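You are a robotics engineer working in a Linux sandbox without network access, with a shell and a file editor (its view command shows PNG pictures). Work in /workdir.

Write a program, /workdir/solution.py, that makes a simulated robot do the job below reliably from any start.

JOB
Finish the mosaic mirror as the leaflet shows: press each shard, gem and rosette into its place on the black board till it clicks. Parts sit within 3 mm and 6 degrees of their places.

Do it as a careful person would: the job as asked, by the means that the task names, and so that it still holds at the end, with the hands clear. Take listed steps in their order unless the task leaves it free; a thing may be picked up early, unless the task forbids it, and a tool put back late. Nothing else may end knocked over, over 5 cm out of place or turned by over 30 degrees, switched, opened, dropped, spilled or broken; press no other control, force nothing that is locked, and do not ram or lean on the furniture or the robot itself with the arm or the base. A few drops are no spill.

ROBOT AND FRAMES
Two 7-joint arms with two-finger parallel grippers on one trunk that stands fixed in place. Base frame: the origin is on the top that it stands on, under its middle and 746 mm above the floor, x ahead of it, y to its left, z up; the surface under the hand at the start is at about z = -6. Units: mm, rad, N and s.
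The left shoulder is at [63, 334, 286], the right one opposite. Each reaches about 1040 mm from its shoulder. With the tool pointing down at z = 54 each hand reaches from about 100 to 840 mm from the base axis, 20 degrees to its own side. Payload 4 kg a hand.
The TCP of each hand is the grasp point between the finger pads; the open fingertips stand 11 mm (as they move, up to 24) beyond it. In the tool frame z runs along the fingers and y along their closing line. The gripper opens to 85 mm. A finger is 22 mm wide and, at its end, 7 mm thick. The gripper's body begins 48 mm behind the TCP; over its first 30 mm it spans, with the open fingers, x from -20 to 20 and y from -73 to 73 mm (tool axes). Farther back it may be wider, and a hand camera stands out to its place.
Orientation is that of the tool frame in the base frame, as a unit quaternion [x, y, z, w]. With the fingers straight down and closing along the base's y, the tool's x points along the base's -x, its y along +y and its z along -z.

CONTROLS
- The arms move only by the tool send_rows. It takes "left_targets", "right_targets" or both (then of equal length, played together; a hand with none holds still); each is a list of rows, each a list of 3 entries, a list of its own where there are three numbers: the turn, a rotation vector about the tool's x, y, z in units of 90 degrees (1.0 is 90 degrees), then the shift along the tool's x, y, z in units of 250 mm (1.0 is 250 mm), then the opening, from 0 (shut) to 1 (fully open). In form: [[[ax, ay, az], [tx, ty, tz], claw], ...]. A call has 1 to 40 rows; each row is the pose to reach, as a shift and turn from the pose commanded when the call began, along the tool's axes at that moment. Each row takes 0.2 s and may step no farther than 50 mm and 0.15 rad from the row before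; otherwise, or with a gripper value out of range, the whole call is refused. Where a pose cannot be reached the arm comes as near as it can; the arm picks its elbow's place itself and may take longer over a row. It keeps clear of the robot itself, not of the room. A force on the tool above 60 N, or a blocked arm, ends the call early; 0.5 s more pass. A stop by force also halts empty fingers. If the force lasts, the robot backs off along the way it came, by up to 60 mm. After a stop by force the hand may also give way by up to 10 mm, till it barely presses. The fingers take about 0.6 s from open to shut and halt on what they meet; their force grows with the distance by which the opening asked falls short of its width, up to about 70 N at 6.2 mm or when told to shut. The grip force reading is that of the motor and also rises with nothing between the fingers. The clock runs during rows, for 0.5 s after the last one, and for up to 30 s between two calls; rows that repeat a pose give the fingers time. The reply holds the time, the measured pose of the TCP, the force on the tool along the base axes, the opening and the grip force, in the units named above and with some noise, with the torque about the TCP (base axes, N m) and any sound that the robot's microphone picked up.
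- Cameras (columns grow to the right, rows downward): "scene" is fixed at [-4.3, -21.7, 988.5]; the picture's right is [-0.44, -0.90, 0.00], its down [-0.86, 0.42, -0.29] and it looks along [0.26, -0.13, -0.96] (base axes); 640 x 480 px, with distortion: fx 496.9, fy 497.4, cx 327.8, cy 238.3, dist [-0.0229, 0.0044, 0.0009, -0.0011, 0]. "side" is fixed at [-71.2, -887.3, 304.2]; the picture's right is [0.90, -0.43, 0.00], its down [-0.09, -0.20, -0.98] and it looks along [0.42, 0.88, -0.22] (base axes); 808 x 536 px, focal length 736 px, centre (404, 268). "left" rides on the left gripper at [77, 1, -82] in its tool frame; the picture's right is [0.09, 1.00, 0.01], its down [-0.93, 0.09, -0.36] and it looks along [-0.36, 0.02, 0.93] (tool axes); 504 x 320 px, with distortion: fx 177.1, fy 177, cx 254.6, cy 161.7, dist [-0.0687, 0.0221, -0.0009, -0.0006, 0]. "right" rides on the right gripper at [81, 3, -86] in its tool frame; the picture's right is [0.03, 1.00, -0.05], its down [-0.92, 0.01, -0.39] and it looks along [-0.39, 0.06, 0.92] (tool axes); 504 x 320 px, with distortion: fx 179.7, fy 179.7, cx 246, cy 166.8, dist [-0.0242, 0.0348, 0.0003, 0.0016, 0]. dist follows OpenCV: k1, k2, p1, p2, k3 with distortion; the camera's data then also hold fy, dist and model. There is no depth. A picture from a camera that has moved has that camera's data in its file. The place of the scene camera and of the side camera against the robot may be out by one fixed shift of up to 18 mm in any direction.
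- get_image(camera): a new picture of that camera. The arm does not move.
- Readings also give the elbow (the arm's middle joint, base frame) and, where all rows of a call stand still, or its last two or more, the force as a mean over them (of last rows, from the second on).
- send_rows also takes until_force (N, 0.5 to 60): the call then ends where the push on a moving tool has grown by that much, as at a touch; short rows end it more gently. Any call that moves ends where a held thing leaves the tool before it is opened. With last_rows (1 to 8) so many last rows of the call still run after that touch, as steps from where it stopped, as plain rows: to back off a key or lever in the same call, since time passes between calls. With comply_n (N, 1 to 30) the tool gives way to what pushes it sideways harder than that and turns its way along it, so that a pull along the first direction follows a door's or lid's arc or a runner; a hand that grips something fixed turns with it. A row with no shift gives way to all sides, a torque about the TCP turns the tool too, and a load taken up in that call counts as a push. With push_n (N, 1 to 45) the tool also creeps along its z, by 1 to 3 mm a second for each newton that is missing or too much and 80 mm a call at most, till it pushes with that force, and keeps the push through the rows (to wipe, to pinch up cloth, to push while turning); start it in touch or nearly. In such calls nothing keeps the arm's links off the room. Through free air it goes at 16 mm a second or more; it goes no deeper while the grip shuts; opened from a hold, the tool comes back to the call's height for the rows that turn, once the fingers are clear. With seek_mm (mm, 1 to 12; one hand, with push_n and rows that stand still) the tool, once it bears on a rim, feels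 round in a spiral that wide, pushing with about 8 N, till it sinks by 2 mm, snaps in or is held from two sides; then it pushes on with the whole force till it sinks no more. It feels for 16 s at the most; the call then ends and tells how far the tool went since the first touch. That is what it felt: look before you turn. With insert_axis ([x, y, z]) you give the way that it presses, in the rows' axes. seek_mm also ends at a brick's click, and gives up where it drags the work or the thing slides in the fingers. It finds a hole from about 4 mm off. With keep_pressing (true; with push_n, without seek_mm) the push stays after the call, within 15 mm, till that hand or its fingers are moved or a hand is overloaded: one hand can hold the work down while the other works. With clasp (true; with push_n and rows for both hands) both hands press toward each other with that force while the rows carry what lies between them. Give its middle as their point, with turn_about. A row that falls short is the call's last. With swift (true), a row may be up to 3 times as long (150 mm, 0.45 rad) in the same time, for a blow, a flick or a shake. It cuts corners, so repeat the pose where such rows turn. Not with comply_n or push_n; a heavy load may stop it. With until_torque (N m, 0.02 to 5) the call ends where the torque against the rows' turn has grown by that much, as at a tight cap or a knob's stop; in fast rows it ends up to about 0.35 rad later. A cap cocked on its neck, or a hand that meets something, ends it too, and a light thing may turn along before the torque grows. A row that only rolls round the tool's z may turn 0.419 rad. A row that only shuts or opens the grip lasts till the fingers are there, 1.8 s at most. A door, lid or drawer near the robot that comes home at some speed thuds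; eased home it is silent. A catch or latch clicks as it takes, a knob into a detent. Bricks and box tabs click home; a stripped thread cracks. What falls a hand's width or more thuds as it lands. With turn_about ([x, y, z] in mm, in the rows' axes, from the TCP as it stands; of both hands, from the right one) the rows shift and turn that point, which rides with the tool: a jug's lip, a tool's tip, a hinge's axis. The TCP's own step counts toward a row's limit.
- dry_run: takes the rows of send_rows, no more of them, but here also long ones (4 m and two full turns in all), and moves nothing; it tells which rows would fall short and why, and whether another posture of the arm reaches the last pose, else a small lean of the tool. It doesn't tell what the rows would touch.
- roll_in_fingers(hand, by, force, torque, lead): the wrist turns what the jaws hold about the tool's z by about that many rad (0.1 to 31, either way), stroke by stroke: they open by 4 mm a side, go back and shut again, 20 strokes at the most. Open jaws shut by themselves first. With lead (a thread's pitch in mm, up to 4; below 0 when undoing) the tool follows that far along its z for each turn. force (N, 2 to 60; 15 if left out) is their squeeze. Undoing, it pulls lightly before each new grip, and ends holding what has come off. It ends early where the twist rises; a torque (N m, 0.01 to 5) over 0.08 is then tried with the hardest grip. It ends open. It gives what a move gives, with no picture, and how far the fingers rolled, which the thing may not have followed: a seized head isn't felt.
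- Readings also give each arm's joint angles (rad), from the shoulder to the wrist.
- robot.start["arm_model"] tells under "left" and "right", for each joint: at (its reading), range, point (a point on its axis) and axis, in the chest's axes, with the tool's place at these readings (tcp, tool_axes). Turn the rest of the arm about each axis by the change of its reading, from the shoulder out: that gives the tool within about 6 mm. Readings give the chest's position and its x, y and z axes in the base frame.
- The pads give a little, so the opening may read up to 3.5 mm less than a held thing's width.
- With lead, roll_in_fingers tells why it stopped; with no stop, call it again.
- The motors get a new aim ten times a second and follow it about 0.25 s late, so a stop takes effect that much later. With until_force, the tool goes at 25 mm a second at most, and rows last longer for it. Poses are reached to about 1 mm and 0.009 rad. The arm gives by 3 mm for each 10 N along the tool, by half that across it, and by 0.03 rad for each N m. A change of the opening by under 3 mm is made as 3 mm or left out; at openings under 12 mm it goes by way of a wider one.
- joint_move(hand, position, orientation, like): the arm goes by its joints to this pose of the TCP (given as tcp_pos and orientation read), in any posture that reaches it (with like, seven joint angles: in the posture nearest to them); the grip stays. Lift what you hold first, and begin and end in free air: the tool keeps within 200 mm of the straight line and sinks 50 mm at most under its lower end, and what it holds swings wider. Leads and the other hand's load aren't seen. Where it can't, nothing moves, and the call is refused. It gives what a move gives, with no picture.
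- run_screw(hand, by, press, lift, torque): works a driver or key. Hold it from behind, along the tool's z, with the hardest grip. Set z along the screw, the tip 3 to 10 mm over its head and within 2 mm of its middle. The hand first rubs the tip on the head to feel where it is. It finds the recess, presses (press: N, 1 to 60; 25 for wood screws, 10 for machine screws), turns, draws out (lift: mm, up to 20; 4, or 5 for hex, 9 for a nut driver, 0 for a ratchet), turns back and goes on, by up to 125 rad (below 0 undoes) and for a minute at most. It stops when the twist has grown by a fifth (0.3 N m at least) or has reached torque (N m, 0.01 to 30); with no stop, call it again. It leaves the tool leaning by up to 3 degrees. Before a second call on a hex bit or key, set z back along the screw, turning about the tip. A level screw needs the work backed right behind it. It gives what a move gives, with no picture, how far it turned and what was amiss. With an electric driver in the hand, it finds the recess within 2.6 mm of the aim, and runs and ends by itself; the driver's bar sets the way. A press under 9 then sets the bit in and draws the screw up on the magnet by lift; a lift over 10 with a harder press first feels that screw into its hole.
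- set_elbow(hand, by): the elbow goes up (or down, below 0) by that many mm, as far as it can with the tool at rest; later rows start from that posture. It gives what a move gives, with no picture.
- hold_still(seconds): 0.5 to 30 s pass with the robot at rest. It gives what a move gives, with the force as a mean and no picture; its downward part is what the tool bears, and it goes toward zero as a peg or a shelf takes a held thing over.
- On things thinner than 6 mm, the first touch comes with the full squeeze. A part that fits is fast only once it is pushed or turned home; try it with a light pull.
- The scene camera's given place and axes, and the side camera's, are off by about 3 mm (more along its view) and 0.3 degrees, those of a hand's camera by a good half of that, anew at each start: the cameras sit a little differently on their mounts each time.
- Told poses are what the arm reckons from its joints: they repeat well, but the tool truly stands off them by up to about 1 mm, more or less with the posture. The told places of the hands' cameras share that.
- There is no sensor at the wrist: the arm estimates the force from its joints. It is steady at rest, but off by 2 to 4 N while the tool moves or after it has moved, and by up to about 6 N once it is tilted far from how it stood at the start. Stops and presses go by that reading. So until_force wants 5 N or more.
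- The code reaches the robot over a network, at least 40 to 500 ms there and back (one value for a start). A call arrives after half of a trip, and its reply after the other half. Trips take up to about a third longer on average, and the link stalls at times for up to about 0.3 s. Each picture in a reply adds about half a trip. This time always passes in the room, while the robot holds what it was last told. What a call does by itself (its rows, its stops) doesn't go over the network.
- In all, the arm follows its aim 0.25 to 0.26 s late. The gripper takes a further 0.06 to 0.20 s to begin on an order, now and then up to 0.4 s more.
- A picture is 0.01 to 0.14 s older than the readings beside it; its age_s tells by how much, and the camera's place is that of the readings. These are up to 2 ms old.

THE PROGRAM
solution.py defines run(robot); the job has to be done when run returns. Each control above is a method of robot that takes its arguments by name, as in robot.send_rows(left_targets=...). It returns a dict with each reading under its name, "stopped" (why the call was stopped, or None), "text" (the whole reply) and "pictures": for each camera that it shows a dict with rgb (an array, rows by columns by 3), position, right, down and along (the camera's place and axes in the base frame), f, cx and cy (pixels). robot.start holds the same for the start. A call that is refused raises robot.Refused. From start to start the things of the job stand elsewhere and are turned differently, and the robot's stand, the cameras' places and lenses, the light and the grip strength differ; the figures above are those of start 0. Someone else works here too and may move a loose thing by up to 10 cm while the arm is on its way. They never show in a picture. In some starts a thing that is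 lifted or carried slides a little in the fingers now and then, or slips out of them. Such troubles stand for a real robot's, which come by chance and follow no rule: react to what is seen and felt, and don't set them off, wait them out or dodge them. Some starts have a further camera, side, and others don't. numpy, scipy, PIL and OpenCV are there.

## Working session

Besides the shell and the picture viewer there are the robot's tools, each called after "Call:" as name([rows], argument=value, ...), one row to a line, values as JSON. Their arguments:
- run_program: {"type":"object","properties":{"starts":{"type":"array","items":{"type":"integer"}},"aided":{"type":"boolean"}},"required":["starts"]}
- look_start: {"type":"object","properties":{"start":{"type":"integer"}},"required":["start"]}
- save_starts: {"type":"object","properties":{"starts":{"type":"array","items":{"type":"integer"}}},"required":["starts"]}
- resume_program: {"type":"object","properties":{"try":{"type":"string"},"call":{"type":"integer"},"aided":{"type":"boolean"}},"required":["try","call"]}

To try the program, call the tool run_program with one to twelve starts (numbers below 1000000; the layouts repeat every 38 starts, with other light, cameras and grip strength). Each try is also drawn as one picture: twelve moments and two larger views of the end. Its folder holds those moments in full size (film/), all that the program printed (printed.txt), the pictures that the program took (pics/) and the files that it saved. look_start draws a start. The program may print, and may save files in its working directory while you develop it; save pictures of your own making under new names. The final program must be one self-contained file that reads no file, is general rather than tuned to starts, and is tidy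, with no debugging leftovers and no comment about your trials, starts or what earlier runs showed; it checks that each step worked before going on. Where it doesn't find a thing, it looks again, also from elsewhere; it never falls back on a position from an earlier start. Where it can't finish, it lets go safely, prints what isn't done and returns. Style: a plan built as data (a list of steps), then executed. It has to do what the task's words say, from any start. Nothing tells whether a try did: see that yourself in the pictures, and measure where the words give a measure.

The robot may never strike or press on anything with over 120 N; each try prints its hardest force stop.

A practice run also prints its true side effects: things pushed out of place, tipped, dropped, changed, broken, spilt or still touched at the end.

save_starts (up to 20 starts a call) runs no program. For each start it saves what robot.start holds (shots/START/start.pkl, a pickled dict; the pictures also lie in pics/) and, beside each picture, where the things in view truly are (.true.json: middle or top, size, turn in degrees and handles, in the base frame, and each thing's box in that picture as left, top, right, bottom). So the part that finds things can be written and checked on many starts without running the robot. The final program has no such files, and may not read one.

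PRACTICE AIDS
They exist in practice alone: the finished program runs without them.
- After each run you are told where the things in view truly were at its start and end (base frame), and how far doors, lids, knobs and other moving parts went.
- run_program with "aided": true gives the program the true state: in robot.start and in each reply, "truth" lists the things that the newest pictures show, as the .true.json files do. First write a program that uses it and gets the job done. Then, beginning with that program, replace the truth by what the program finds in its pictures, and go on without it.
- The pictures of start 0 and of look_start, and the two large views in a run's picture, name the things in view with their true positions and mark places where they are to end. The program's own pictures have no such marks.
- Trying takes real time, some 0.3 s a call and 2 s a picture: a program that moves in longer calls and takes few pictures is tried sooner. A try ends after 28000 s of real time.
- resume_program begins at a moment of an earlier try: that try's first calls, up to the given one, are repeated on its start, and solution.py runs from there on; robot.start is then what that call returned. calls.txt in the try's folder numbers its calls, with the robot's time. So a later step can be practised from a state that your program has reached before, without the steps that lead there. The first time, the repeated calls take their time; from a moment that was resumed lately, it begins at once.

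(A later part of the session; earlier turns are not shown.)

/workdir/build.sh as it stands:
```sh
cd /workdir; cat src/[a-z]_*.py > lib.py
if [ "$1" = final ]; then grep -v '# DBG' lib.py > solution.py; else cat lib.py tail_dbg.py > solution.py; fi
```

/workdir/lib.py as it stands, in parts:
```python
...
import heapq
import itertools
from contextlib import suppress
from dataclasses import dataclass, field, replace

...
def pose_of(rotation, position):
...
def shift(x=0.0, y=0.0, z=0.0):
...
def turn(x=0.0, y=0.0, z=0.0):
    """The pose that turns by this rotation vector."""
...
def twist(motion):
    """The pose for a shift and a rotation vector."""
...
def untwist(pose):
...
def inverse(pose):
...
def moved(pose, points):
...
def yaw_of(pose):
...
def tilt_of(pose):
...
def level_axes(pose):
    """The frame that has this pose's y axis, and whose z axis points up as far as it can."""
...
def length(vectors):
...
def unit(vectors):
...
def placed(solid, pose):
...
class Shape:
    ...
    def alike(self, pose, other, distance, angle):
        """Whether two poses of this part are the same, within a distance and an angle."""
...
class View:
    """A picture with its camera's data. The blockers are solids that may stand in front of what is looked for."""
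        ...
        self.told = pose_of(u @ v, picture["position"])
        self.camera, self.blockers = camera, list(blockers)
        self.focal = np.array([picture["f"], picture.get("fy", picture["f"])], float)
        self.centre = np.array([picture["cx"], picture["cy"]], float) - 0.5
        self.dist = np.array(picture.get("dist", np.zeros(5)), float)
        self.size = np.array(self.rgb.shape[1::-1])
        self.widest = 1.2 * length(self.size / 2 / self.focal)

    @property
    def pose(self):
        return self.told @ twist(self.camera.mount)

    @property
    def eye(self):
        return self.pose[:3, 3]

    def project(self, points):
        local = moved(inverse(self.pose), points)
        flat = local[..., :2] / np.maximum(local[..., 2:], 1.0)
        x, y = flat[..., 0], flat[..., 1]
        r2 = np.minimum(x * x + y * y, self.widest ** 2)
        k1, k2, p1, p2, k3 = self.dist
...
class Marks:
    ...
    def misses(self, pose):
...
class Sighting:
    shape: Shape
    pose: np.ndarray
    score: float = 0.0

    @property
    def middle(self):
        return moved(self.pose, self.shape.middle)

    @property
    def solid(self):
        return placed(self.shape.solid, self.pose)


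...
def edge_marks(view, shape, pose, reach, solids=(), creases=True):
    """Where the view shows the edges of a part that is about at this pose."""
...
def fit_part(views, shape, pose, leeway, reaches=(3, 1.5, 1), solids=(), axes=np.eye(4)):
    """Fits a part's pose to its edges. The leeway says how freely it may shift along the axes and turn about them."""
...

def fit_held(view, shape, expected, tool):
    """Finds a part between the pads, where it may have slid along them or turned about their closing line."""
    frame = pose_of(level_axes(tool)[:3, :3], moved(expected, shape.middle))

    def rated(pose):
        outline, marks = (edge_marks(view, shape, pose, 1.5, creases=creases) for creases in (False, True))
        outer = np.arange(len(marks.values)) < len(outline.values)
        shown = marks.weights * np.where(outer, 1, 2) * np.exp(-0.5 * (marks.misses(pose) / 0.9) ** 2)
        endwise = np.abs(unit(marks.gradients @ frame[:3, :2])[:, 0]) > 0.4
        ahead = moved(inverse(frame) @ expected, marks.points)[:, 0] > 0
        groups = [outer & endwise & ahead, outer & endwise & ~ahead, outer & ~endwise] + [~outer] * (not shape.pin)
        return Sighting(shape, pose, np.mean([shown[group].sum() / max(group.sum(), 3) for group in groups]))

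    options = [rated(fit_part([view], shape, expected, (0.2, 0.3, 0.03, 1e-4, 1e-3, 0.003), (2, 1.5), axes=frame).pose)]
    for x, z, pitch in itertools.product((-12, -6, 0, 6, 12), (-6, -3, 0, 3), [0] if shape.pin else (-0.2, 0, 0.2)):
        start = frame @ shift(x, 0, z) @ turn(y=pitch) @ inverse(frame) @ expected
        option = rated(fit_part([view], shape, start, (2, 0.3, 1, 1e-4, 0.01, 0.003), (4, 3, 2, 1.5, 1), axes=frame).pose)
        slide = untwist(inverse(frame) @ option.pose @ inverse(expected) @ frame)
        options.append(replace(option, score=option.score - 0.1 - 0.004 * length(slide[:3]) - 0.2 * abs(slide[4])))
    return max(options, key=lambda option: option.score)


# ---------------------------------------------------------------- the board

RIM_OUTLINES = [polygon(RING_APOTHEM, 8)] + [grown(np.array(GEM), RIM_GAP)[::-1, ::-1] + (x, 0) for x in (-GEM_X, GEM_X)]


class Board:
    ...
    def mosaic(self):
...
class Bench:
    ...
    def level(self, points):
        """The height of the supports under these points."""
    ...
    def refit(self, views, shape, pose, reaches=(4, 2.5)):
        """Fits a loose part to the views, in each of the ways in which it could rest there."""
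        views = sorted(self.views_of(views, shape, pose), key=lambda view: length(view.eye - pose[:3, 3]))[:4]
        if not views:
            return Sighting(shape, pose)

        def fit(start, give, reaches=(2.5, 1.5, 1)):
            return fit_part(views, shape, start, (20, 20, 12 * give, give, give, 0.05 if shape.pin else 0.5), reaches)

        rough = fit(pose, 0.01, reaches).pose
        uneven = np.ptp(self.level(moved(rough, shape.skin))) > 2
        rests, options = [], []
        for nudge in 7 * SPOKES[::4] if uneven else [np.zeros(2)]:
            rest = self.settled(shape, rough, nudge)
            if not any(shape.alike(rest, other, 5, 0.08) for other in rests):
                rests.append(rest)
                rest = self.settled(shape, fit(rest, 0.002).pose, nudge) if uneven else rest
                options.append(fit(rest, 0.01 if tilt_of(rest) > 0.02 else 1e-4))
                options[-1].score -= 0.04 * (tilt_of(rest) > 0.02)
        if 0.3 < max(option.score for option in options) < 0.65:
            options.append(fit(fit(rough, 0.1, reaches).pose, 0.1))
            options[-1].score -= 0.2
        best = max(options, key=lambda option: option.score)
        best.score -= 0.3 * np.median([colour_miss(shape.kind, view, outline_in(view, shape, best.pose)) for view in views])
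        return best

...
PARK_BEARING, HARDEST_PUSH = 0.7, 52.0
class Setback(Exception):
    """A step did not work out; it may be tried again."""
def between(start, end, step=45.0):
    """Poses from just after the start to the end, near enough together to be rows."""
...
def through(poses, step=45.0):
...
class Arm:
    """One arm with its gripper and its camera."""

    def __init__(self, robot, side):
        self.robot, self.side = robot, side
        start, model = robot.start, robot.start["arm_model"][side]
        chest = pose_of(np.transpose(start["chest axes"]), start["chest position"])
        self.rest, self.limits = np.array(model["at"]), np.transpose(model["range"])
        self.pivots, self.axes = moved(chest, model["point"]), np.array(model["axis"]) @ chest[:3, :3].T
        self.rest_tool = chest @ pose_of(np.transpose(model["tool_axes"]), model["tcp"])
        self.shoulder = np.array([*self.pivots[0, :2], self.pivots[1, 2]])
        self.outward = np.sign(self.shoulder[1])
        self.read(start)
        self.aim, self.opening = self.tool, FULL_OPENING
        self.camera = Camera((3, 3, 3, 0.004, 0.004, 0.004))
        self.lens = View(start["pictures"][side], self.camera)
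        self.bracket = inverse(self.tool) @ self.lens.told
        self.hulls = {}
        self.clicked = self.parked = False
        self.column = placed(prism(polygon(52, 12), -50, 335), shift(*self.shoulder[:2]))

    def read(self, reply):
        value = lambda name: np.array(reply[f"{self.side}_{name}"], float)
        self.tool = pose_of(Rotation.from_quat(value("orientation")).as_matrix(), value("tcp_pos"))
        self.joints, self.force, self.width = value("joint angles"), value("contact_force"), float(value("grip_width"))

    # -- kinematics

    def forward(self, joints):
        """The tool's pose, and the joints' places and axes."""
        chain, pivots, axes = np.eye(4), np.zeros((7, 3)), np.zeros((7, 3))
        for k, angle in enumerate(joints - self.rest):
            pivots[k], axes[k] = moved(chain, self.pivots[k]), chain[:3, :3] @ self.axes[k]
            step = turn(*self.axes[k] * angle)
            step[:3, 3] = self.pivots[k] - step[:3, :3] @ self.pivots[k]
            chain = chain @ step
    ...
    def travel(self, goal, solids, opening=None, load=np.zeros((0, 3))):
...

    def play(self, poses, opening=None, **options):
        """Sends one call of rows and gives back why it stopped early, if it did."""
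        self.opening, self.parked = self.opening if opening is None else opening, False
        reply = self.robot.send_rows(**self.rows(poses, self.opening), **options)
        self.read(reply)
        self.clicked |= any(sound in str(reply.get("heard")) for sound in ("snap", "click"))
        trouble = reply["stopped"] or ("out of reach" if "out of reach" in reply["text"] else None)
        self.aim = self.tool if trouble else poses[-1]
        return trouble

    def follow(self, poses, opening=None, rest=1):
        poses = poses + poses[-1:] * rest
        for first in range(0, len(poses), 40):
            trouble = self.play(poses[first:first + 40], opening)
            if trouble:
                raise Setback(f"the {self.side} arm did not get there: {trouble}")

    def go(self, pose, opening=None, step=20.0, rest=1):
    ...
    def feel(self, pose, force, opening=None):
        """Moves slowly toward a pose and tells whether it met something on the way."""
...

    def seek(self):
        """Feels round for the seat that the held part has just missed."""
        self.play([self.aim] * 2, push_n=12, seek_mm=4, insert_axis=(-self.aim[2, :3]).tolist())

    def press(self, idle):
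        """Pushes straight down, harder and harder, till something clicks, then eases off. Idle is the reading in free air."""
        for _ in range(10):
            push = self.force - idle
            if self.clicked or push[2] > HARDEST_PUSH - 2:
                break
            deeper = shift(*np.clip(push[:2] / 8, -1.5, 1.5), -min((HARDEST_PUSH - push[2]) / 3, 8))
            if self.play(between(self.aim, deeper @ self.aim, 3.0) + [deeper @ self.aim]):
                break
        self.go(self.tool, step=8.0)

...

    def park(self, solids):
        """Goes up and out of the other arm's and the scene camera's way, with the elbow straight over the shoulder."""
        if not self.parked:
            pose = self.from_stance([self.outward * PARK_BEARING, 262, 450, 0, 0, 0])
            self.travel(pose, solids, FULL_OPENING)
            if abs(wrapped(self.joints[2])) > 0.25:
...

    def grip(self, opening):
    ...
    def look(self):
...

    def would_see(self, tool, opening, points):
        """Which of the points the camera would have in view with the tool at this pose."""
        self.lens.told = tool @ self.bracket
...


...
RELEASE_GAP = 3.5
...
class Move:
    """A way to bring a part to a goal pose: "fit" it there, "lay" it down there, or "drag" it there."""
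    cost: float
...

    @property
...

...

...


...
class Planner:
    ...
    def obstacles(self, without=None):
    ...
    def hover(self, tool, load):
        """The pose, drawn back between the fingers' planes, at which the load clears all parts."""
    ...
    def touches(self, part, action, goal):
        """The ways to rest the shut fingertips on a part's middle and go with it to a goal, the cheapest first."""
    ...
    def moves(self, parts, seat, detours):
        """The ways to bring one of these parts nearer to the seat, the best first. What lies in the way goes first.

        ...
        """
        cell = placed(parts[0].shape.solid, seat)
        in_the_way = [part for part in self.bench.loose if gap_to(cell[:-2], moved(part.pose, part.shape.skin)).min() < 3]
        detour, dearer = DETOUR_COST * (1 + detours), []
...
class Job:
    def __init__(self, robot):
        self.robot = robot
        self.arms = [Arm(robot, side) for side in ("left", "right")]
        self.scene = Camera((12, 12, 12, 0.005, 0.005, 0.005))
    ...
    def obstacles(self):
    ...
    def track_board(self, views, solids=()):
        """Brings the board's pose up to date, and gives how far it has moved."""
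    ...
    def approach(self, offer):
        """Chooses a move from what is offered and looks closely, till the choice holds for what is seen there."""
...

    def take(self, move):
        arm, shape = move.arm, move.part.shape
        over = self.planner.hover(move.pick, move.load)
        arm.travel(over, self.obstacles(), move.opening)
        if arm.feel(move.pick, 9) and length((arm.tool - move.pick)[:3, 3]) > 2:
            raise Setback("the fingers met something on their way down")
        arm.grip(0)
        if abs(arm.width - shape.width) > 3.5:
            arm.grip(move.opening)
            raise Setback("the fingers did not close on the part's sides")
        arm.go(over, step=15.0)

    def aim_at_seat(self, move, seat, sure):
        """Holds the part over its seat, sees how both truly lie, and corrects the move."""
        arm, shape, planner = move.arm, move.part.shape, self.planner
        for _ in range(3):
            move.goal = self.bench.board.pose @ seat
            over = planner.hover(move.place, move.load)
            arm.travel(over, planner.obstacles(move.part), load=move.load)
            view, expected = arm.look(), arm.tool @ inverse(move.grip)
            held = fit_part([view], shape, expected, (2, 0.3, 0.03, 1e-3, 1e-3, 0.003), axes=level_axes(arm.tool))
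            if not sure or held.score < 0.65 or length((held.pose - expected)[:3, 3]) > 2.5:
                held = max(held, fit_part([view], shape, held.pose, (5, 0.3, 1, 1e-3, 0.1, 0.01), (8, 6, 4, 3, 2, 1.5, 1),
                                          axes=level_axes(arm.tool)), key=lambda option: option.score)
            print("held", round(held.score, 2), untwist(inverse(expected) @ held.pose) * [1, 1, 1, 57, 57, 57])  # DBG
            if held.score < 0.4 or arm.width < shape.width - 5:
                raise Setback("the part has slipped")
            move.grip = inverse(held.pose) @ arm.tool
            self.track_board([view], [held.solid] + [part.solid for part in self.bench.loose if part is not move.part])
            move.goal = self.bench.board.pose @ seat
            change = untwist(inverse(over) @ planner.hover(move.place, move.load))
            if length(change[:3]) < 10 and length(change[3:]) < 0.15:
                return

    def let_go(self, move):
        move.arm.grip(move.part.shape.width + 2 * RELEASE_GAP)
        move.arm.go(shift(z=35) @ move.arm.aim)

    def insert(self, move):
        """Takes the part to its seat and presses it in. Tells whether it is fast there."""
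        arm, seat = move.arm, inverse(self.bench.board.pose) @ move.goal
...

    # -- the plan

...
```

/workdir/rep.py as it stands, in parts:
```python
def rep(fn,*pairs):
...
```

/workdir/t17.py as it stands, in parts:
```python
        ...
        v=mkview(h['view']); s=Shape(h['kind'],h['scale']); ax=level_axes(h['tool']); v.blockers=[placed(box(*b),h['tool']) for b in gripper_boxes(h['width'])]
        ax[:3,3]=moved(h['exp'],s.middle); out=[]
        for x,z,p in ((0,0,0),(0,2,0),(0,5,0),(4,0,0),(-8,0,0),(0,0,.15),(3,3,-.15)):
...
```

```bash
cd /workdir && python - <<'E'
from rep import rep
import re
s=open('src/c_parts.py').read(); s=s[:s.index('\n\ndef fit_held')]
s+='''

def fit_held(view, shape, expected, tool):
    """Finds a part between the pads. The more freely it must have slid there, the better its edges have to show it."""
    frame = pose_of(level_axes(tool)[:3, :3], moved(expected, shape.middle))

    def tried(x, z, pitch, give, doubt):
        start = frame @ shift(x, 0, z) @ turn(y=pitch) @ inverse(frame) @ expected
        pose = fit_part([view], shape, start, (give[0], 0.3, give[1], 1e-4, give[2], 0.003), (3, 2, 1.5), axes=frame).pose
        outline, marks = (edge_marks(view, shape, pose, 1.5, creases=creases) for creases in (False, True))
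        outer = np.arange(len(marks.values)) < len(outline.values)
        shown = marks.weights * np.where(outer, 1, 2) * np.exp(-0.5 * (marks.misses(pose) / 0.9) ** 2)
        endwise = np.abs(unit(marks.gradients @ frame[:3, :2])[:, 0]) > 0.4
        ahead = moved(inverse(frame) @ expected, marks.points)[:, 0] > 0
        groups = [outer & endwise & ahead, outer & endwise & ~ahead, outer & ~endwise] + [~outer] * (not shape.pin)
        slide = untwist(inverse(frame) @ pose @ inverse(expected) @ frame)
        doubt += 0.004 * length(slide[:3]) + 0.02 * max(slide[2], 0) + 0.2 * abs(slide[4])
        return Sighting(shape, pose, np.mean([shown[group].sum() / max(group.sum(), 3) for group in groups]) - doubt)

    options = [tried(0, 0, 0, (0.2, 0.03, 1e-4), 0.0)]
    options += [tried(0, z, 0, (0.2, 2, 1e-4), 0.03) for z in (-2, -5, -8)]
    options += [tried(x, 0, 0, (2, 0.03, 1e-4), 0.06) for x in range(-18, 19, 4)]
    if not shape.pin:
        options += [tried(x, z, pitch, (2, 1, 0.01), 0.14)
                    for x, z, pitch in itertools.product((-6, 0, 6), (-5, 0), (-0.4, -0.2, 0, 0.2, 0.4))]
    return max(options, key=lambda option: option.score)
'''
open('src/c_parts.py','w').write(s)
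rep('src/a_kit.py','import itertools\n','import itertools\nimport re\n')
rep('src/f_arm.py','''    """One arm with its gripper and its camera."""

    def __init__(self, robot, side):
        self.robot, self.side = robot, side
''','''    """One arm with its gripper and its camera. It adds the clicks and pops that it hears to a list of sounds."""

    def __init__(self, robot, side, sounds):
        self.robot, self.side, self.sounds = robot, side, sounds
''','''        self.lens = View(start["pictures"][side], self.camera)
        self.bracket = inverse(self.tool) @ self.lens.told
        self.hulls = {}
        self.clicked = self.parked = False
''','''        self.bracket = inverse(self.tool) @ View(start["pictures"][side], self.camera).told
        self.hulls, self.parked = {}, False
''','''    # -- kinematics
''','''    @property
    def clicked(self):
        return bool(self.sounds) and self.sounds[-1] != "pop"

    # -- kinematics
''','''    def play(self, poses, opening=None, **options):
        """Sends one call of rows and gives back why it stopped early, if it did."""
''','''    def play(self, poses, opening=None, pushing=False, **options):
        """Sends one call of rows and gives back why it stopped early, if it did.

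        Rows count from the commanded pose, the aim. That is where the tool is, unless it pushes on something.
        """
''','''        self.clicked |= any(sound in str(reply.get("heard")) for sound in ("snap", "click"))
''','''        self.sounds += re.findall("snap|click|pop", str(reply.get("heard")))
''','''        self.aim = self.tool if trouble else poses[-1]
''','''        self.aim = poses[-1] if pushing and not trouble else self.tool
''','''    def follow(self, poses, opening=None, rest=1):''','''    def follow(self, poses, opening=None, rest=1, pushing=False):''',
'''self.play(poses[first:first + 40], opening)''','''self.play(poses[first:first + 40], opening, pushing)''',
'''    def seek(self):
        """Feels round for the seat that the held part has just missed."""
        self.play([self.aim] * 2, push_n=12, seek_mm=4,''','''    def seek(self, width):
        """Feels round for the hole that the held part's pin has just missed."""
        self.play([self.aim] * 2, push_n=12, seek_mm=width,''',
'''-min((HARDEST_PUSH - push[2]) / 3, 8))
            if self.play(between(self.aim, deeper @ self.aim, 3.0) + [deeper @ self.aim]):''','''-min((HARDEST_PUSH - push[2]) / 3.5 + 0.5, 10))
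            if self.play(between(self.aim, deeper @ self.aim, 3.0) + [deeper @ self.aim], pushing=True):''')
s=open('src/f_arm.py').read()
s=s[:s.index('    def tug')]+s[s.index('    def park'):]; s=s[:s.index('\n    def would_see')]
open('src/f_arm.py','w').write(s)

rep('src/e_room.py','''        uneven = np.ptp(self.level(moved(rough, shape.skin))) > 2
        rests, options = [], []
''','''        levels = self.level(moved(rough, shape.skin))
        uneven = np.ptp(levels) > 2
        rests = [shift(*rough[:2, 3], levels.max()) @ turn(z=yaw_of(rough))]
        options = [fit(rests[0], 1e-4)]
''')
rep('src/g_plan.py','''    """A way to bring a part to a goal pose: "fit" it there, "lay" it down there, or "drag" it there."""''',
'''    """A way to bring a part to a goal pose. The action is "fit", "press", "lay" or "drag"."""''',
'''        cell = placed(parts[0].shape.solid, seat)
''','''        for part in parts:
            if not part.pressed and part.shape.alike(part.pose, shift(z=2.5) @ seat, 4.0, 0.1):
                yield from self.touches(part, "press", part.pose)
        cell = placed(parts[0].shape.solid, seat)
''')
rep('src/c_parts.py','''    score: float = 0.0

''','''    score: float = 0.0
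    pressed: bool = False

''')
s=open('src/h_job.py').read()
a=s.index('    def take(self, move):'); b=s.index('    # -- the plan')
s=s[:a]+'''    def take(self, move):
        """Grips the part and lifts it. The pads centre it; along them it lies as the hand came down."""
        arm, over = move.arm, self.planner.hover(move.pick, move.load)
        arm.travel(over, self.obstacles(), move.opening)
        if arm.feel(move.pick, 9) and length((arm.tool - move.pick)[:3, 3]) > 2:
            raise Setback("the fingers met something on their way down")
        move.grip = move.grip @ twist(untwist(inverse(move.pick) @ arm.tool) * (1, 0, 1, 0, 1, 0))
        arm.grip(0)
        if abs(arm.width - move.part.shape.width) > 3.5:
            arm.grip(max(move.opening, arm.width + 2 * RELEASE_GAP))
            raise Setback("the fingers did not close on the part's sides")
        arm.go(over, step=15.0)

    def aim_at_seat(self, move, seat):
        """Holds the part over its seat, sees how both truly lie, and corrects the move."""
        arm, shape, planner = move.arm, move.part.shape, self.planner
        for _ in range(3):
            over = planner.hover(move.place, move.load)
            arm.travel(over, planner.obstacles(move.part), load=move.load)
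            if arm.width < shape.width - 5:
                raise Setback("the part has slipped out")
            view = arm.look()
            held = fit_held(view, shape, arm.tool @ inverse(move.grip), arm.tool)
            print("held", round(held.score, 2), untwist(move.grip @ inverse(arm.tool) @ held.pose) * [1, 1, 1, 57, 57, 57])  # DBG
            move.grip = inverse(held.pose) @ arm.tool
            self.track_board([view], [held.solid] + [part.solid for part in self.bench.loose if part is not move.part])
            move.goal = self.bench.board.pose @ seat
            change = untwist(inverse(over) @ planner.hover(move.place, move.load))
            if length(change[:3]) < 10 and length(change[3:]) < 0.15:
                return

    def let_go(self, move):
        move.arm.grip(move.part.shape.width + 2 * RELEASE_GAP)
        move.part.pose, move.part.pressed = move.goal, False
        move.arm.go(shift(z=35) @ move.arm.aim)

    def insert(self, move):
        """Takes the part to its seat and presses it in, unless it stays too high to be in it."""
        arm, shape, seat = move.arm, move.part.shape, inverse(self.bench.board.pose) @ move.goal
        self.take(move)
        for width in (4, 7, 10):
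            self.aim_at_seat(move, seat)
            arm.follow(through([arm.aim] + [shift(z=z) @ move.place for z in (21, 8 + shape.pin)], 10.0))
            idle = arm.force
            arm.feel(shift(z=-8) @ move.place, 6)
            print("contact", untwist(inverse(move.goal) @ arm.tool @ inverse(move.grip))[:3], arm.clicked)  # DBG
            if shape.pin and not arm.clicked and (arm.tool - move.place)[2, 3] > 3:
                arm.seek(width)
                print("sought", untwist(inverse(move.goal) @ arm.tool @ inverse(move.grip))[:3], arm.clicked)  # DBG
            if arm.clicked or (arm.tool - move.place)[2, 3] < 6.5:
                arm.press(idle)
                break
        self.let_go(move)

    def touch(self, move):
        """Rests the shut fingertips on the part, and gives the force that was read in free air."""
        arm = move.arm
        arm.travel(shift(z=10) @ move.pick, self.obstacles(), 0)
        idle = arm.force
        if not arm.feel(shift(z=-10) @ move.pick, 5):
            raise Setback("the part was not felt")
        return idle

    def press_from_above(self, move):
        move.arm.press(self.touch(move))
        move.part.pressed = True
        move.arm.go(shift(z=35) @ move.arm.aim, move.part.shape.width + 14)

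    def lay_down(self, move):
        """Puts the part where it can be taken better."""
        arm = move.arm
        self.take(move)
        arm.travel(self.planner.hover(move.place, move.load), self.planner.obstacles(move.part), load=move.load)
        arm.feel(shift(z=-6) @ move.place, 6)
        self.let_go(move)

    def drag(self, move):
        arm = move.arm
        self.touch(move)
        start = shift(z=-2.5) @ arm.aim
        arm.follow(through([arm.aim, start, start, move.place @ inverse(move.pick) @ start], 8.0), pushing=True)
        move.part.pose = move.goal
        arm.go(shift(z=30) @ arm.aim)

    def sits(self, move, seat):
        """Looks whether the part that the arm has just left is in its seat."""
        bench, shape, view = self.bench, move.part.shape, move.arm.look()
        self.track_board([view], [part.solid for part in bench.loose])
        place = bench.board.pose @ seat
        seen = fit_part([view], shape, place, (2, 2, 0.05, 1e-3, 1e-3, 0.02), solids=bench.board.mosaic())
        print("seated", round(seen.score, 2), untwist(inverse(place) @ seen.pose)[[0, 1, 5]] * [1, 1, 57], bench.board.pose[:2, 3], round(yaw_of(bench.board.pose) * 57.3, 1))  # DBG
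        return seen.score > 0.3 and shape.alike(seen.pose, place, 3.0, np.radians(6))

    def fit(self, kind, number):
        """Brings a part of this kind into its seat with this number, till it has clicked and is seen to sit there."""
        bench, shape = self.bench, self.bench.shapes[kind]
        actions = {"fit": self.insert, "press": self.press_from_above, "lay": self.lay_down, "drag": self.drag}
        seat, detours = shape.seats[number], 0
        for _ in range(7):
            parts = [part for part in bench.loose if part.shape is shape]
            if not parts:
                raise Setback(f"no {kind} part is in sight")
            move = self.approach(lambda: self.planner.moves(parts, bench.board.pose @ seat, detours))
            print("==", kind, move.action, move.arm.side, move.part.middle, f"s{move.part.score:.2f} tilt{tilt_of(move.part.pose):.2f} lean{np.arccos(-move.grip[2, 2]):.2f} c{move.cost:.1f}")  # DBG
            actions[move.action](move)
            detours += move.action in ("lay", "drag")
            if move.arm.clicked and move.part in parts and self.sits(move, seat):
                bench.loose.remove(move.part)
                bench.board.seated.append((shape, seat))
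                self.sounds.clear()
                return
        raise Setback("the part does not click into its seat")

'''+s[b:]
open('src/h_job.py','w').write(s)
rep('src/h_job.py','''        self.robot = robot
        self.arms = [Arm(robot, side) for side in ("left", "right")]''','''        self.robot, self.sounds = robot, []
        self.arms = [Arm(robot, side, self.sounds) for side in ("left", "right")]''')
E
sh build.sh; python -m pyflakes lib.py 2>&1 | head; cat > undefined.py <<'E'
import symtable,builtins,sys,ast
src=open(sys.argv[1]).read(); top=symtable.symtable(src,'x','exec')
known={s.get_name() for s in top.get_symbols() if s.is_assigned() or s.is_imported() or s.is_namespace()}|set(dir(builtins))
def walk(t):
    for s in t.get_symbols():
        if s.is_global() and s.get_name() not in known: print('undefined',t.get_name(),s.get_name())
    for c in t.get_children(): walk(c)
walk(top)
import re
for n in sorted(set(re.findall(r'(?:def|class) (\w+)',src))|{k for k in known if k not in dir(builtins)}):
    if len(re.findall(r'\b'+n+r'\b',src))<2: print('unused',n)
E
python undefined.py lib.py
sed -i "s/ax\[:3,3\]=moved(h\['exp'\],s.middle); out/h['exp']=shift(*-ax[:3,1]*moved(inverse(h['tool']),h['exp'][:3,3])[1])@h['exp']; ax[:3,3]=moved(h['exp'],s.middle); out/" t17.py
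python t17.py runs/012_start3 > o1.txt & python t17.py runs/012_start11 > o2.txt; wait; cat o1.txt o2.txt
```

```text
python3.13: No module named pyflakes
81 teal 0.62[ 0.1 -4.8   0] 0.61[ 0.1 -4.7   0] 0.60[ 0.1 -4.7   0] 0.60[ 0.7 -5.5   1] 0.58[ 0.7 -5.5   1] 0.42[-4.6 -0.0   9] 0.58[-0.3 -4.6   3]
146 pink 0.70[-0.2  0.0  -0] 0.67[-0.2  0.2  -0] 0.66[-0.2  0.3  -0] 0.63[-0.4  0.0  -0] 0.61[-0.4  0.0  -0] 0.51[-0.2  0.1  -2] 0.50[-2.0  2.9   2]
173 yell 0.68[-0.2 -0.0   0] 0.65[ 0.0 -0.6   0] 0.64[ 0.0 -0.6   0] 0.60[-0.4 -0.0   0] 0.58[-0.4 -0.0   0] 0.43[ 0.2 -1.3  -2] 0.49[-0.4  0.5   2]
198 blue 0.72[ 0.2  0.0   0] 0.76[-0.4  2.0   0] 0.71[-0.2  1.4  -0] 0.64[ 0.3  0.0   0] 0.63[ 0.3  0.0   0] 0.51[ 0.1  0.8  -2] 0.57[-0.2  0.7   2]
222 red 0.60[-0.3 -0.0   0] 0.59[-0.2 -0.5   0] 0.63[-0.1  1.0   0] 0.55[-0.7 -0.0   0] 0.54[-0.7 -0.0   0] 0.38[-0.4 -1.0  -1] 0.45[-1.7  2.6   3]
247 gree 0.77[-0.3 -0.0  -0] 0.73[-0.2 -0.1  -0] 0.72[-0.3  0.0  -0] 0.70[-0.3  0.0  -0] 0.68[-0.3  0.0  -0] 0.60[-0.2  0.1  -1] 0.55[-0.7 -0.3   2]
330 gree 0.59[-4.0 -0.0   0] 0.55[-8.7  2.0  -0] 0.53[-10.1  5.0  -0] 0.57[-4.0 -0.0   0] 0.60[-8.0  0.0  -0] 0.51[-0.2 -0.0   9] 0.46[-4.0 -0.6   2]
358 purp 0.74[ 0.0  1.0   0] 0.76[-0.1  1.1   0] 0.75[-0.1  1.1   0] 0.66[ 0.6  0.0  -0] 0.64[ 0.6  0.0  -0] 0.53[ 0.4  0.2  -2] 0.56[-1.0  2.4   2]
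416 oran 0.69[ 0.0  0.0   0] 0.66[ 0.0  0.0   0] 0.65[ 0.0  0.0   0] 0.62[ 0.1  0.0   0] 0.61[ 0.1  0.0   0] 0.50[ 1.0 -2.8  -3] 0.54[ 2.9 -6.7  -9]
441 gem 0.61[-0.1  0.9  -0] 0.63[-0.4  2.0   0] 0.61[-0.1  1.1  -0] 0.49[ 0.5  0.0  -0] 0.48[-0.4  1.3  -0] 0.42[ 0.4 -0.0  -3] 0.50[ 2.9 -4.3  -9]
469 gem 0.51[ 0.3  0.0  -0] 0.51[ 0.0  0.7  -0] 0.49[ 0.0  0.7  -0] 0.45[ 0.4  0.0  -0] 0.43[ 0.4  0.0  -0] 0.34[ 0.6 -0.3  -2] 0.39[ 2.9 -4.6  -9]
494 rose 0.39[ 0.0  0.0  -0] 0.36[-0.0  0.1  -0] 0.37[-3.0  5.0   0] 0.34[ 4.0 -7.4   0] 0.30[ 0.1  0.0  -0] 0.38[ 0.1  0.0   9] 0.46[-2.1  3.0  -9]
517 rose 0.54[-0.0  0.0  -0] 0.54[-0.0 -0.4  -0] 0.53[-0.0 -0.4  -0] 0.48[-0.1  0.0  -0] 0.47[-0.1  0.0  -0] 0.47[ 0.0  0.0   9] 0.54[-2.4  3.0  -9]
541 rose 0.69[ 0.0 -0.7  -0] 0.69[-0.0 -0.6  -0] 0.68[-0.0 -0.6  -0] 0.59[-0.6  0.0  -0] 0.58[-0.6  0.0  -0] 0.65[-0.1 -0.0   9] 0.53[-3.6  3.0  -9]
566 rose 0.60[ 0.0  0.0  -0] 0.68[-1.9  2.0  -0] 0.59[-0.1  0.5  -0] 0.52[ 0.1  0.0  -0] 0.51[ 0.1  0.0  -0] 0.44[ 1.6  0.0   9] 0.60[-3.0  3.0  -9]
81 teal 0.78[-0.1  0.0  -0] 0.75[-0.1  0.3  -0] 0.75[-0.2  0.4  -0] 0.70[-0.1  0.0  -0] 0.69[-0.1  0.0  -0] 0.59[-0.0 -0.0  -2] 0.56[-1.8  2.7   3]
106 pink 0.59[-1.4  0.0  -0] 0.65[-2.3  2.0   0] 0.57[-2.0  1.4   0] 0.57[-1.4  0.0  -0] 0.57[-1.4  0.0  -0] 0.49[-1.4  0.4  -2] 0.49[-2.8  2.9   2]
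162 pink 0.58[ 2.7 -0.0   0] 0.54[ 4.1 -2.2  -0] 0.53[ 3.5 -1.3   0] 0.67[ 4.0 -1.9   0] 0.55[ 2.7 -0.0   0] 0.46[ 4.1 -2.1  -2] 0.47[ 3.1 -1.0   2]
189 yell 0.67[-0.1 -0.0   0] 0.63[-0.1 -0.1  -0] 0.64[-0.3  0.3   0] 0.57[ 0.0  0.1  -0] 0.53[-0.6  0.0  -0] 0.44[-2.5 -0.0   9] 0.53[-0.7 -0.1   2]
216 blue 0.68[ 0.2  0.0   0] 0.71[-0.3  2.0   0] 0.68[-0.0  1.4   0] 0.61[ 0.5  0.0   0] 0.59[ 0.5  0.0   0] 0.52[ 0.5  0.5  -3] 0.54[ 0.2  0.1   2]
286 red 0.53[-2.7  0.0   0] 0.52[-3.9  2.0  -0] 0.52[-0.3  5.0   0] 0.51[-2.7  0.0   0] 0.52[-2.7  0.0   0] 0.50[-0.2  0.0   9] 0.55[-3.8  3.0  -9]
312 gree 0.52[-0.0 -0.7  -0] 0.51[ 0.0 -0.8  -0] 0.50[ 0.0 -0.8  -0] 0.44[-0.6 -0.0   0] 0.43[-0.6 -0.0   0] 0.31[-0.1 -1.4  -3] 0.40[ 2.9 -6.1  -9]
383 purp 0.65[ 0.0  1.6  -0] 0.71[-0.2  2.0  -0] 0.68[-0.0  1.7  -0] 0.59[ 1.0  0.0  -0] 0.56[ 1.0  0.0  -0] 0.54[ 1.0  0.3  -2] 0.54[ 3.0 -3.2  -9]
420 oran 0.62[ 0.2  0.0   0] 0.66[-0.2  2.0   0] 0.61[-0.1  1.7   0] 0.55[ 0.4  0.0   0] 0.53[ 0.4  0.0   0] 0.42[ 0.5  0.1  -2] 0.47[-0.3  0.8   2]
445 gem 0.39[ 0.0  1.2  -0] 0.45[-0.3  2.0   0] 0.41[-0.1  1.5  -0] 0.33[ 0.9  0.0  -0] 0.31[ 0.9  0.0  -0] 0.29[ 5.3 -0.0   9] 0.43[ 3.0 -3.3  -9]
513 gem 0.46[-0.2  1.4  -0] 0.52[-0.9  2.0  -0] 0.48[-0.2  1.5  -0] 0.40[-1.0  2.1  -0] 0.39[-1.0  2.1  -0] 0.40[-0.5  1.2  -3] 0.43[-0.6  0.4  -8]
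540 rose 0.51[ 0.0 -0.6  -0] 0.50[-0.0 -0.5  -0] 0.49[-0.0 -0.5  -0] 0.47[-0.7  0.0  -0] 0.46[-0.7  0.0  -0] 0.39[-0.0  0.0   9] 0.63[-2.9  3.0  -9]
564 rose 0.63[-1.0  0.0  -0] 0.67[-2.0  2.0  -0] 0.62[-4.0  5.0   0] 0.61[-1.0  0.0  -0] 0.61[-1.0  0.0  -0] 0.37[-0.0  0.0   9] 0.66[-2.8  3.0  -9]
589 rose 0.55[ 0.1  0.0  -0] 0.54[-0.0  0.6  -0] 0.53[-0.0  0.6  -0] 0.50[ 4.0 -6.4  -0] 0.47[ 0.4  0.0  -0] 0.47[ 0.0  0.0   9] 0.54[-2.3  3.0  -9]
614 rose 0.61[-0.0  0.7  -0] 0.62[-0.0  0.7  -0] 0.61[-0.0  0.8  -0] 0.54[ 0.8 -0.0  -0] 0.52[ 0.8 -0.0  -0] 0.60[-0.0  1.1   9] 0.65[ 2.9 -2.4  -9]
```

Call:
run_program(starts=[38,43,45,52])

```text
start 38: the program ran to its end; ended at 688 s after 421 calls; force stops 0; side effects: none; picture: runs/013_start38/film.png
truly, at the start (base frame, mm): black mirror board middle [249.0, -120.0, 3.0], turned -81.0 degrees; blue shard middle [318.0, 121.0, 13.0], turned 99.0 degrees; yellow shard middle [94.0, 69.0, 1.0], turned 18.0 degrees; pink shard middle [325.0, -439.0, 13.0], turned -166.0 degrees; teal shard middle [255.0, -445.0, 13.0], turned 113.0 degrees; orange shard middle [200.0, -360.0, 13.0], turned -23.0 degrees; purple shard middle [406.0, -350.0, 13.0], turned 161.0 degrees; green shard middle [283.0, 218.0, 13.0], turned 44.0 degrees; red shard middle [111.0, 201.0, 9.0], turned -135.0 degrees; white gem middle [375.0, 172.0, 13.0], turned -18.0 degrees; white gem middle [305.0, -315.0, 13.0], turned 156.0 degrees; gold rosette middle [354.0, 248.0, 9.0], turned 6.0 degrees; gold rosette middle [404.0, -294.0, 9.0], turned -51.0 degrees; gold rosette middle [372.0, 107.0, 9.0], turned -103.0 degrees; gold rosette middle [432.0, -433.0, 9.0], turned -106.0 degrees; purple t-shirt middle [473.0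, -619.0, 33.0], its own corners (two of the hem, then the upper outer ends) [[468.0, -539.0, 0.0], [495.0, -612.0, -1.0], [377.0, -647.0, -1.0], [539.0, -551.0, 1.0]], the middle of its top edge [431.0, -717.0, 0.0], 17% lying open
truly, at the end (base frame, mm): black mirror board middle [249.0, -121.0, 3.0], turned -81.0 degrees; blue shard middle [295.0, -161.0, 15.0], turned -81.0 degrees; yellow shard middle [305.0, -110.0, 15.0], turned -80.0 degrees; pink shard middle [275.0, -63.0, 15.0], turned -81.0 degrees; teal shard middle [228.0, -56.0, 15.0], turned -81.0 degrees; orange shard middle [178.0, -78.0, 15.0], turned -81.0 degrees; purple shard middle [172.0, -129.0, 15.0], turned -81.0 degrees; green shard middle [193.0, -176.0, 15.0], turned -81.0 degrees; red shard middle [250.0, -188.0, 15.0], turned -81.0 degrees; white gem middle [221.0, -9.0, 15.0], turned -81.0 degrees; white gem middle [256.0, -235.0, 15.0], turned -81.0 degrees; gold rosette middle [152.0, -20.0, 11.0], turned 34.0 degrees; gold rosette middle [325.0, -225.0, 11.0], turned -47.0 degrees; gold rosette middle [290.0, 2.0, 11.0], turned -111.0 degrees; gold rosette middle [187.0, -246.0, 11.0], turned -140.0 degrees; blue shorts middle [368.0, 427.0, 32.0], its own corners (two of the hem, then the upper outer ends) [[373.0, 473.0, 0.0], [245.0, 450.0, -1.0], [258.0, 346.0, 4.0], [408.0, 337.0, 0.0]], the middle of its top edge [295.0, 398.0, 0.0], 18% lying open
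[421] The mosaic mirror is finished.

start 43: the program ran to its end; ended at 1023 s after 636 calls; force stops 0; side effects: none; picture: runs/013_start43/film.png
truly, at the start (base frame, mm): black mirror board middle [308.0, -16.0, 0.0], turned -95.0 degrees; blue shard middle [331.0, -213.0, 11.0], turned 128.0 degrees; yellow shard middle [241.0, 307.0, 11.0], turned -24.0 degrees; pink shard middle [356.0, 314.0, 11.0], turned 111.0 degrees; teal shard middle [206.0, -340.0, 11.0], turned 10.0 degrees; orange shard middle [156.0, -229.0, 11.0], turned -79.0 degrees; purple shard middle [361.0, 178.0, 11.0], turned 139.0 degrees; green shard middle [300.0, -356.0, 11.0], turned 144.0 degrees; red shard middle [239.0, 417.0, 5.0], turned 157.0 degrees; white gem middle [425.0, 210.0, 11.0], turned 112.0 degrees; white gem middle [410.0, -315.0, 11.0], turned -101.0 degrees; gold rosette middle [452.0, 324.0, 7.0], turned -162.0 degrees; gold rosette middle [403.0, -222.0, 7.0], turned 136.0 degrees; gold rosette middle [438.0, 169.0, 7.0], turned -24.0 degrees; gold rosette middle [389.0, -377.0, 7.0], turned -176.0 degrees; mirror leaflet middle [588.0, -48.0, 123.0], turned -94.0 degrees
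truly, at the end (base frame, mm): black mirror board middle [309.0, -16.0, 0.0], turned -95.0 degrees; blue shard middle [347.0, -71.0, 13.0], turned -95.0 degrees; yellow shard middle [371.0, -20.0, 13.0], turned -95.0 degrees; pink shard middle [352.0, 38.0, 13.0], turned -95.0 degrees; teal shard middle [304.0, 58.0, 13.0], turned -95.0 degrees; orange shard middle [245.0, 47.0, 13.0], turned -95.0 degrees; purple shard middle [224.0, -5.0, 13.0], turned -95.0 degrees; green shard middle [235.0, -61.0, 13.0], turned -95.0 degrees; red shard middle [292.0, -89.0, 13.0], turned -95.0 degrees; white gem middle [308.0, 109.0, 13.0], turned 85.0 degrees; white gem middle [286.0, -140.0, 13.0], turned -95.0 degrees; gold rosette middle [232.0, 116.0, 9.0], turned -128.0 degrees; gold rosette middle [362.0, -147.0, 9.0], turned 116.0 degrees; gold rosette middle [385.0, 103.0, 9.0], turned -33.0 degrees; gold rosette middle [210.0, -133.0, 9.0], turned 144.0 degrees; purple t-shirt middle [385.0, -552.0, 30.0], its own corners (two of the hem, then the upper outer ends) [[397.0, -472.0, -3.0], [407.0, -549.0, -4.0], [286.0, -560.0, -4.0], [463.0, -498.0, -2.0]], the middle of its top edge [324.0, -639.0, -3.0], 17% lying open
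[116] press in the pink shard: the right arm did not get there: stopped in row 3 (right hand): the held thing left the tool; the commanded pose is now the m
[154] press in the pink shard: there is no way to take the part
[260] press in the blue shard: the fingers did not close on the part's sides
[343] press in the red shard: the red part is not where it was
[636] The mosaic mirror is finished.

start 45: the program ran to its end; ended at 957 s after 562 calls; force stops 0; side effects: none; picture: runs/013_start45/film.png
truly, at the start (base frame, mm): black mirror board middle [322.0, -98.0, 4.0], turned -69.0 degrees; blue shard middle [434.0, -296.0, 14.0], turned 143.0 degrees; yellow shard middle [265.0, 104.0, 14.0], turned -133.0 degrees; pink shard middle [333.0, 230.0, 14.0], turned -82.0 degrees; teal shard middle [329.0, -409.0, 14.0], turned 46.0 degrees; orange shard middle [274.0, -356.0, 12.0], turned 136.0 degrees; purple shard middle [336.0, 159.0, 14.0], turned 66.0 degrees; green shard middle [431.0, -413.0, 14.0], turned -89.0 degrees; red shard middle [153.0, 192.0, 8.0], turned 75.0 degrees; white gem middle [414.0, 216.0, 14.0], turned -177.0 degrees; white gem middle [557.0, -315.0, 3.0], turned 166.0 degrees; gold rosette middle [387.0, 280.0, 10.0], turned -55.0 degrees; gold rosette middle [484.0, -260.0, 10.0], turned 45.0 degrees; gold rosette middle [430.0, 148.0, 10.0], turned 114.0 degrees; gold rosette middle [519.0, -393.0, 10.0], turned -69.0 degrees; mirror leaflet middle [622.0, -3.0, 128.0], turned -78.0 degrees
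truly, at the end (base frame, mm): black mirror board middle [322.0, -97.0, 4.0], turned -69.0 degrees; blue shard middle [374.0, -126.0, 16.0], turned -68.0 degrees; yellow shard middle [373.0, -75.0, 16.0], turned -69.0 degrees; pink shard middle [335.0, -36.0, 16.0], turned -68.0 degrees; teal shard middle [288.0, -40.0, 16.0], turned -69.0 degrees; orange shard middle [246.0, -71.0, 16.0], turned -69.0 degrees; purple shard middle [250.0, -121.0, 16.0], turned -69.0 degrees; green shard middle [281.0, -162.0, 16.0], turned -69.0 degrees; red shard middle [338.0, -161.0, 16.0], turned -69.0 degrees; white gem middle [271.0, 4.0, 16.0], turned 112.0 degrees; white gem middle [353.0, -205.0, 16.0], turned 111.0 degrees; gold rosette middle [208.0, -21.0, 12.0], turned -62.0 degrees; gold rosette middle [417.0, -180.0, 12.0], turned 72.0 degrees; gold rosette middle [335.0, 28.0, 12.0], turned 108.0 degrees; gold rosette middle [289.0, -229.0, 12.0], turned -129.0 degrees; blue shorts middle [358.0, 458.0, 33.0], its own corners (two of the hem, then the upper outer ends) [[357.0, 504.0, 1.0], [233.0, 464.0, 1.0], [260.0, 363.0, 5.0], [410.0, 374.0, 2.0]], the middle of its top edge [289.0, 419.0, 1.0], 18% lying open
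[246] press in the orange shard: the fingers did not close on the part's sides
[310] press in gem 1: the gem part is not where it was
[403] press in gem 2: the board is not in sight
[562] The mosaic mirror is finished.

start 52: the program ran to its end; ended at 766 s after 489 calls; force stops 0; side effects: none; picture: runs/013_start52/film.png
truly, at the start (base frame, mm): black mirror board middle [342.0, 45.0, 5.0], turned -83.0 degrees; blue shard middle [497.0, -231.0, 15.0], turned -45.0 degrees; yellow shard middle [271.0, 237.0, 15.0], turned 99.0 degrees; pink shard middle [394.0, -292.0, 15.0], turned -43.0 degrees; teal shard middle [300.0, -312.0, 15.0], turned -26.0 degrees; orange shard middle [197.0, -237.0, 3.0], turned -61.0 degrees; purple shard middle [349.0, 277.0, 15.0], turned 11.0 degrees; green shard middle [281.0, 361.0, 15.0], turned -7.0 degrees; red shard middle [161.0, 340.0, 11.0], turned -30.0 degrees; white gem middle [435.0, 354.0, 15.0], turned 137.0 degrees; white gem middle [354.0, -165.0, 15.0], turned -103.0 degrees; gold rosette middle [407.0, 404.0, 11.0], turned -157.0 degrees; gold rosette middle [475.0, -140.0, 11.0], turned 92.0 degrees; gold rosette middle [426.0, 257.0, 11.0], turned 144.0 degrees; gold rosette middle [493.0, -287.0, 11.0], turned -141.0 degrees; second shard tray middle [386.0, -225.0, 2.0], turned -83.0 degrees
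truly, at the end (base frame, mm): black mirror board middle [316.0, 33.0, 5.0], turned -82.0 degrees; blue shard middle [363.0, -10.0, 17.0], turned -82.0 degrees; yellow shard middle [374.0, 43.0, 17.0], turned -82.0 degrees; pink shard middle [344.0, 93.0, 17.0], turned -82.0 degrees; teal shard middle [295.0, 101.0, 17.0], turned -82.0 degrees; orange shard middle [243.0, 79.0, 17.0], turned -83.0 degrees; purple shard middle [235.0, 26.0, 17.0], turned -82.0 degrees; green shard middle [257.0, -24.0, 17.0], turned -83.0 degrees; red shard middle [316.0, -37.0, 17.0], turned -82.0 degrees; white gem middle [289.0, 150.0, 17.0], turned 98.0 degrees; white gem middle [321.0, -86.0, 17.0], turned -82.0 degrees; gold rosette middle [217.0, 140.0, 13.0], turned -140.0 degrees; gold rosette middle [393.0, -76.0, 13.0], turned 96.0 degrees; gold rosette middle [361.0, 160.0, 13.0], turned 127.0 degrees; gold rosette middle [249.0, -96.0, 13.0], turned 158.0 degrees
[55] find the board and the parts: the board is not where it seemed to be
[489] The mosaic mirror is finished.
```

```bash
cd /workdir; ls runs | tail -4; ls runs/013_start38; cat runs/013_start38/printed.txt | cut -c1-300
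```

```text
013_start38
013_start43
013_start45
013_start52
calls.pkl
calls.txt
film
film.png
log.txt
pics
printed.txt
solution.py
[421] The mosaic mirror is finished.
```

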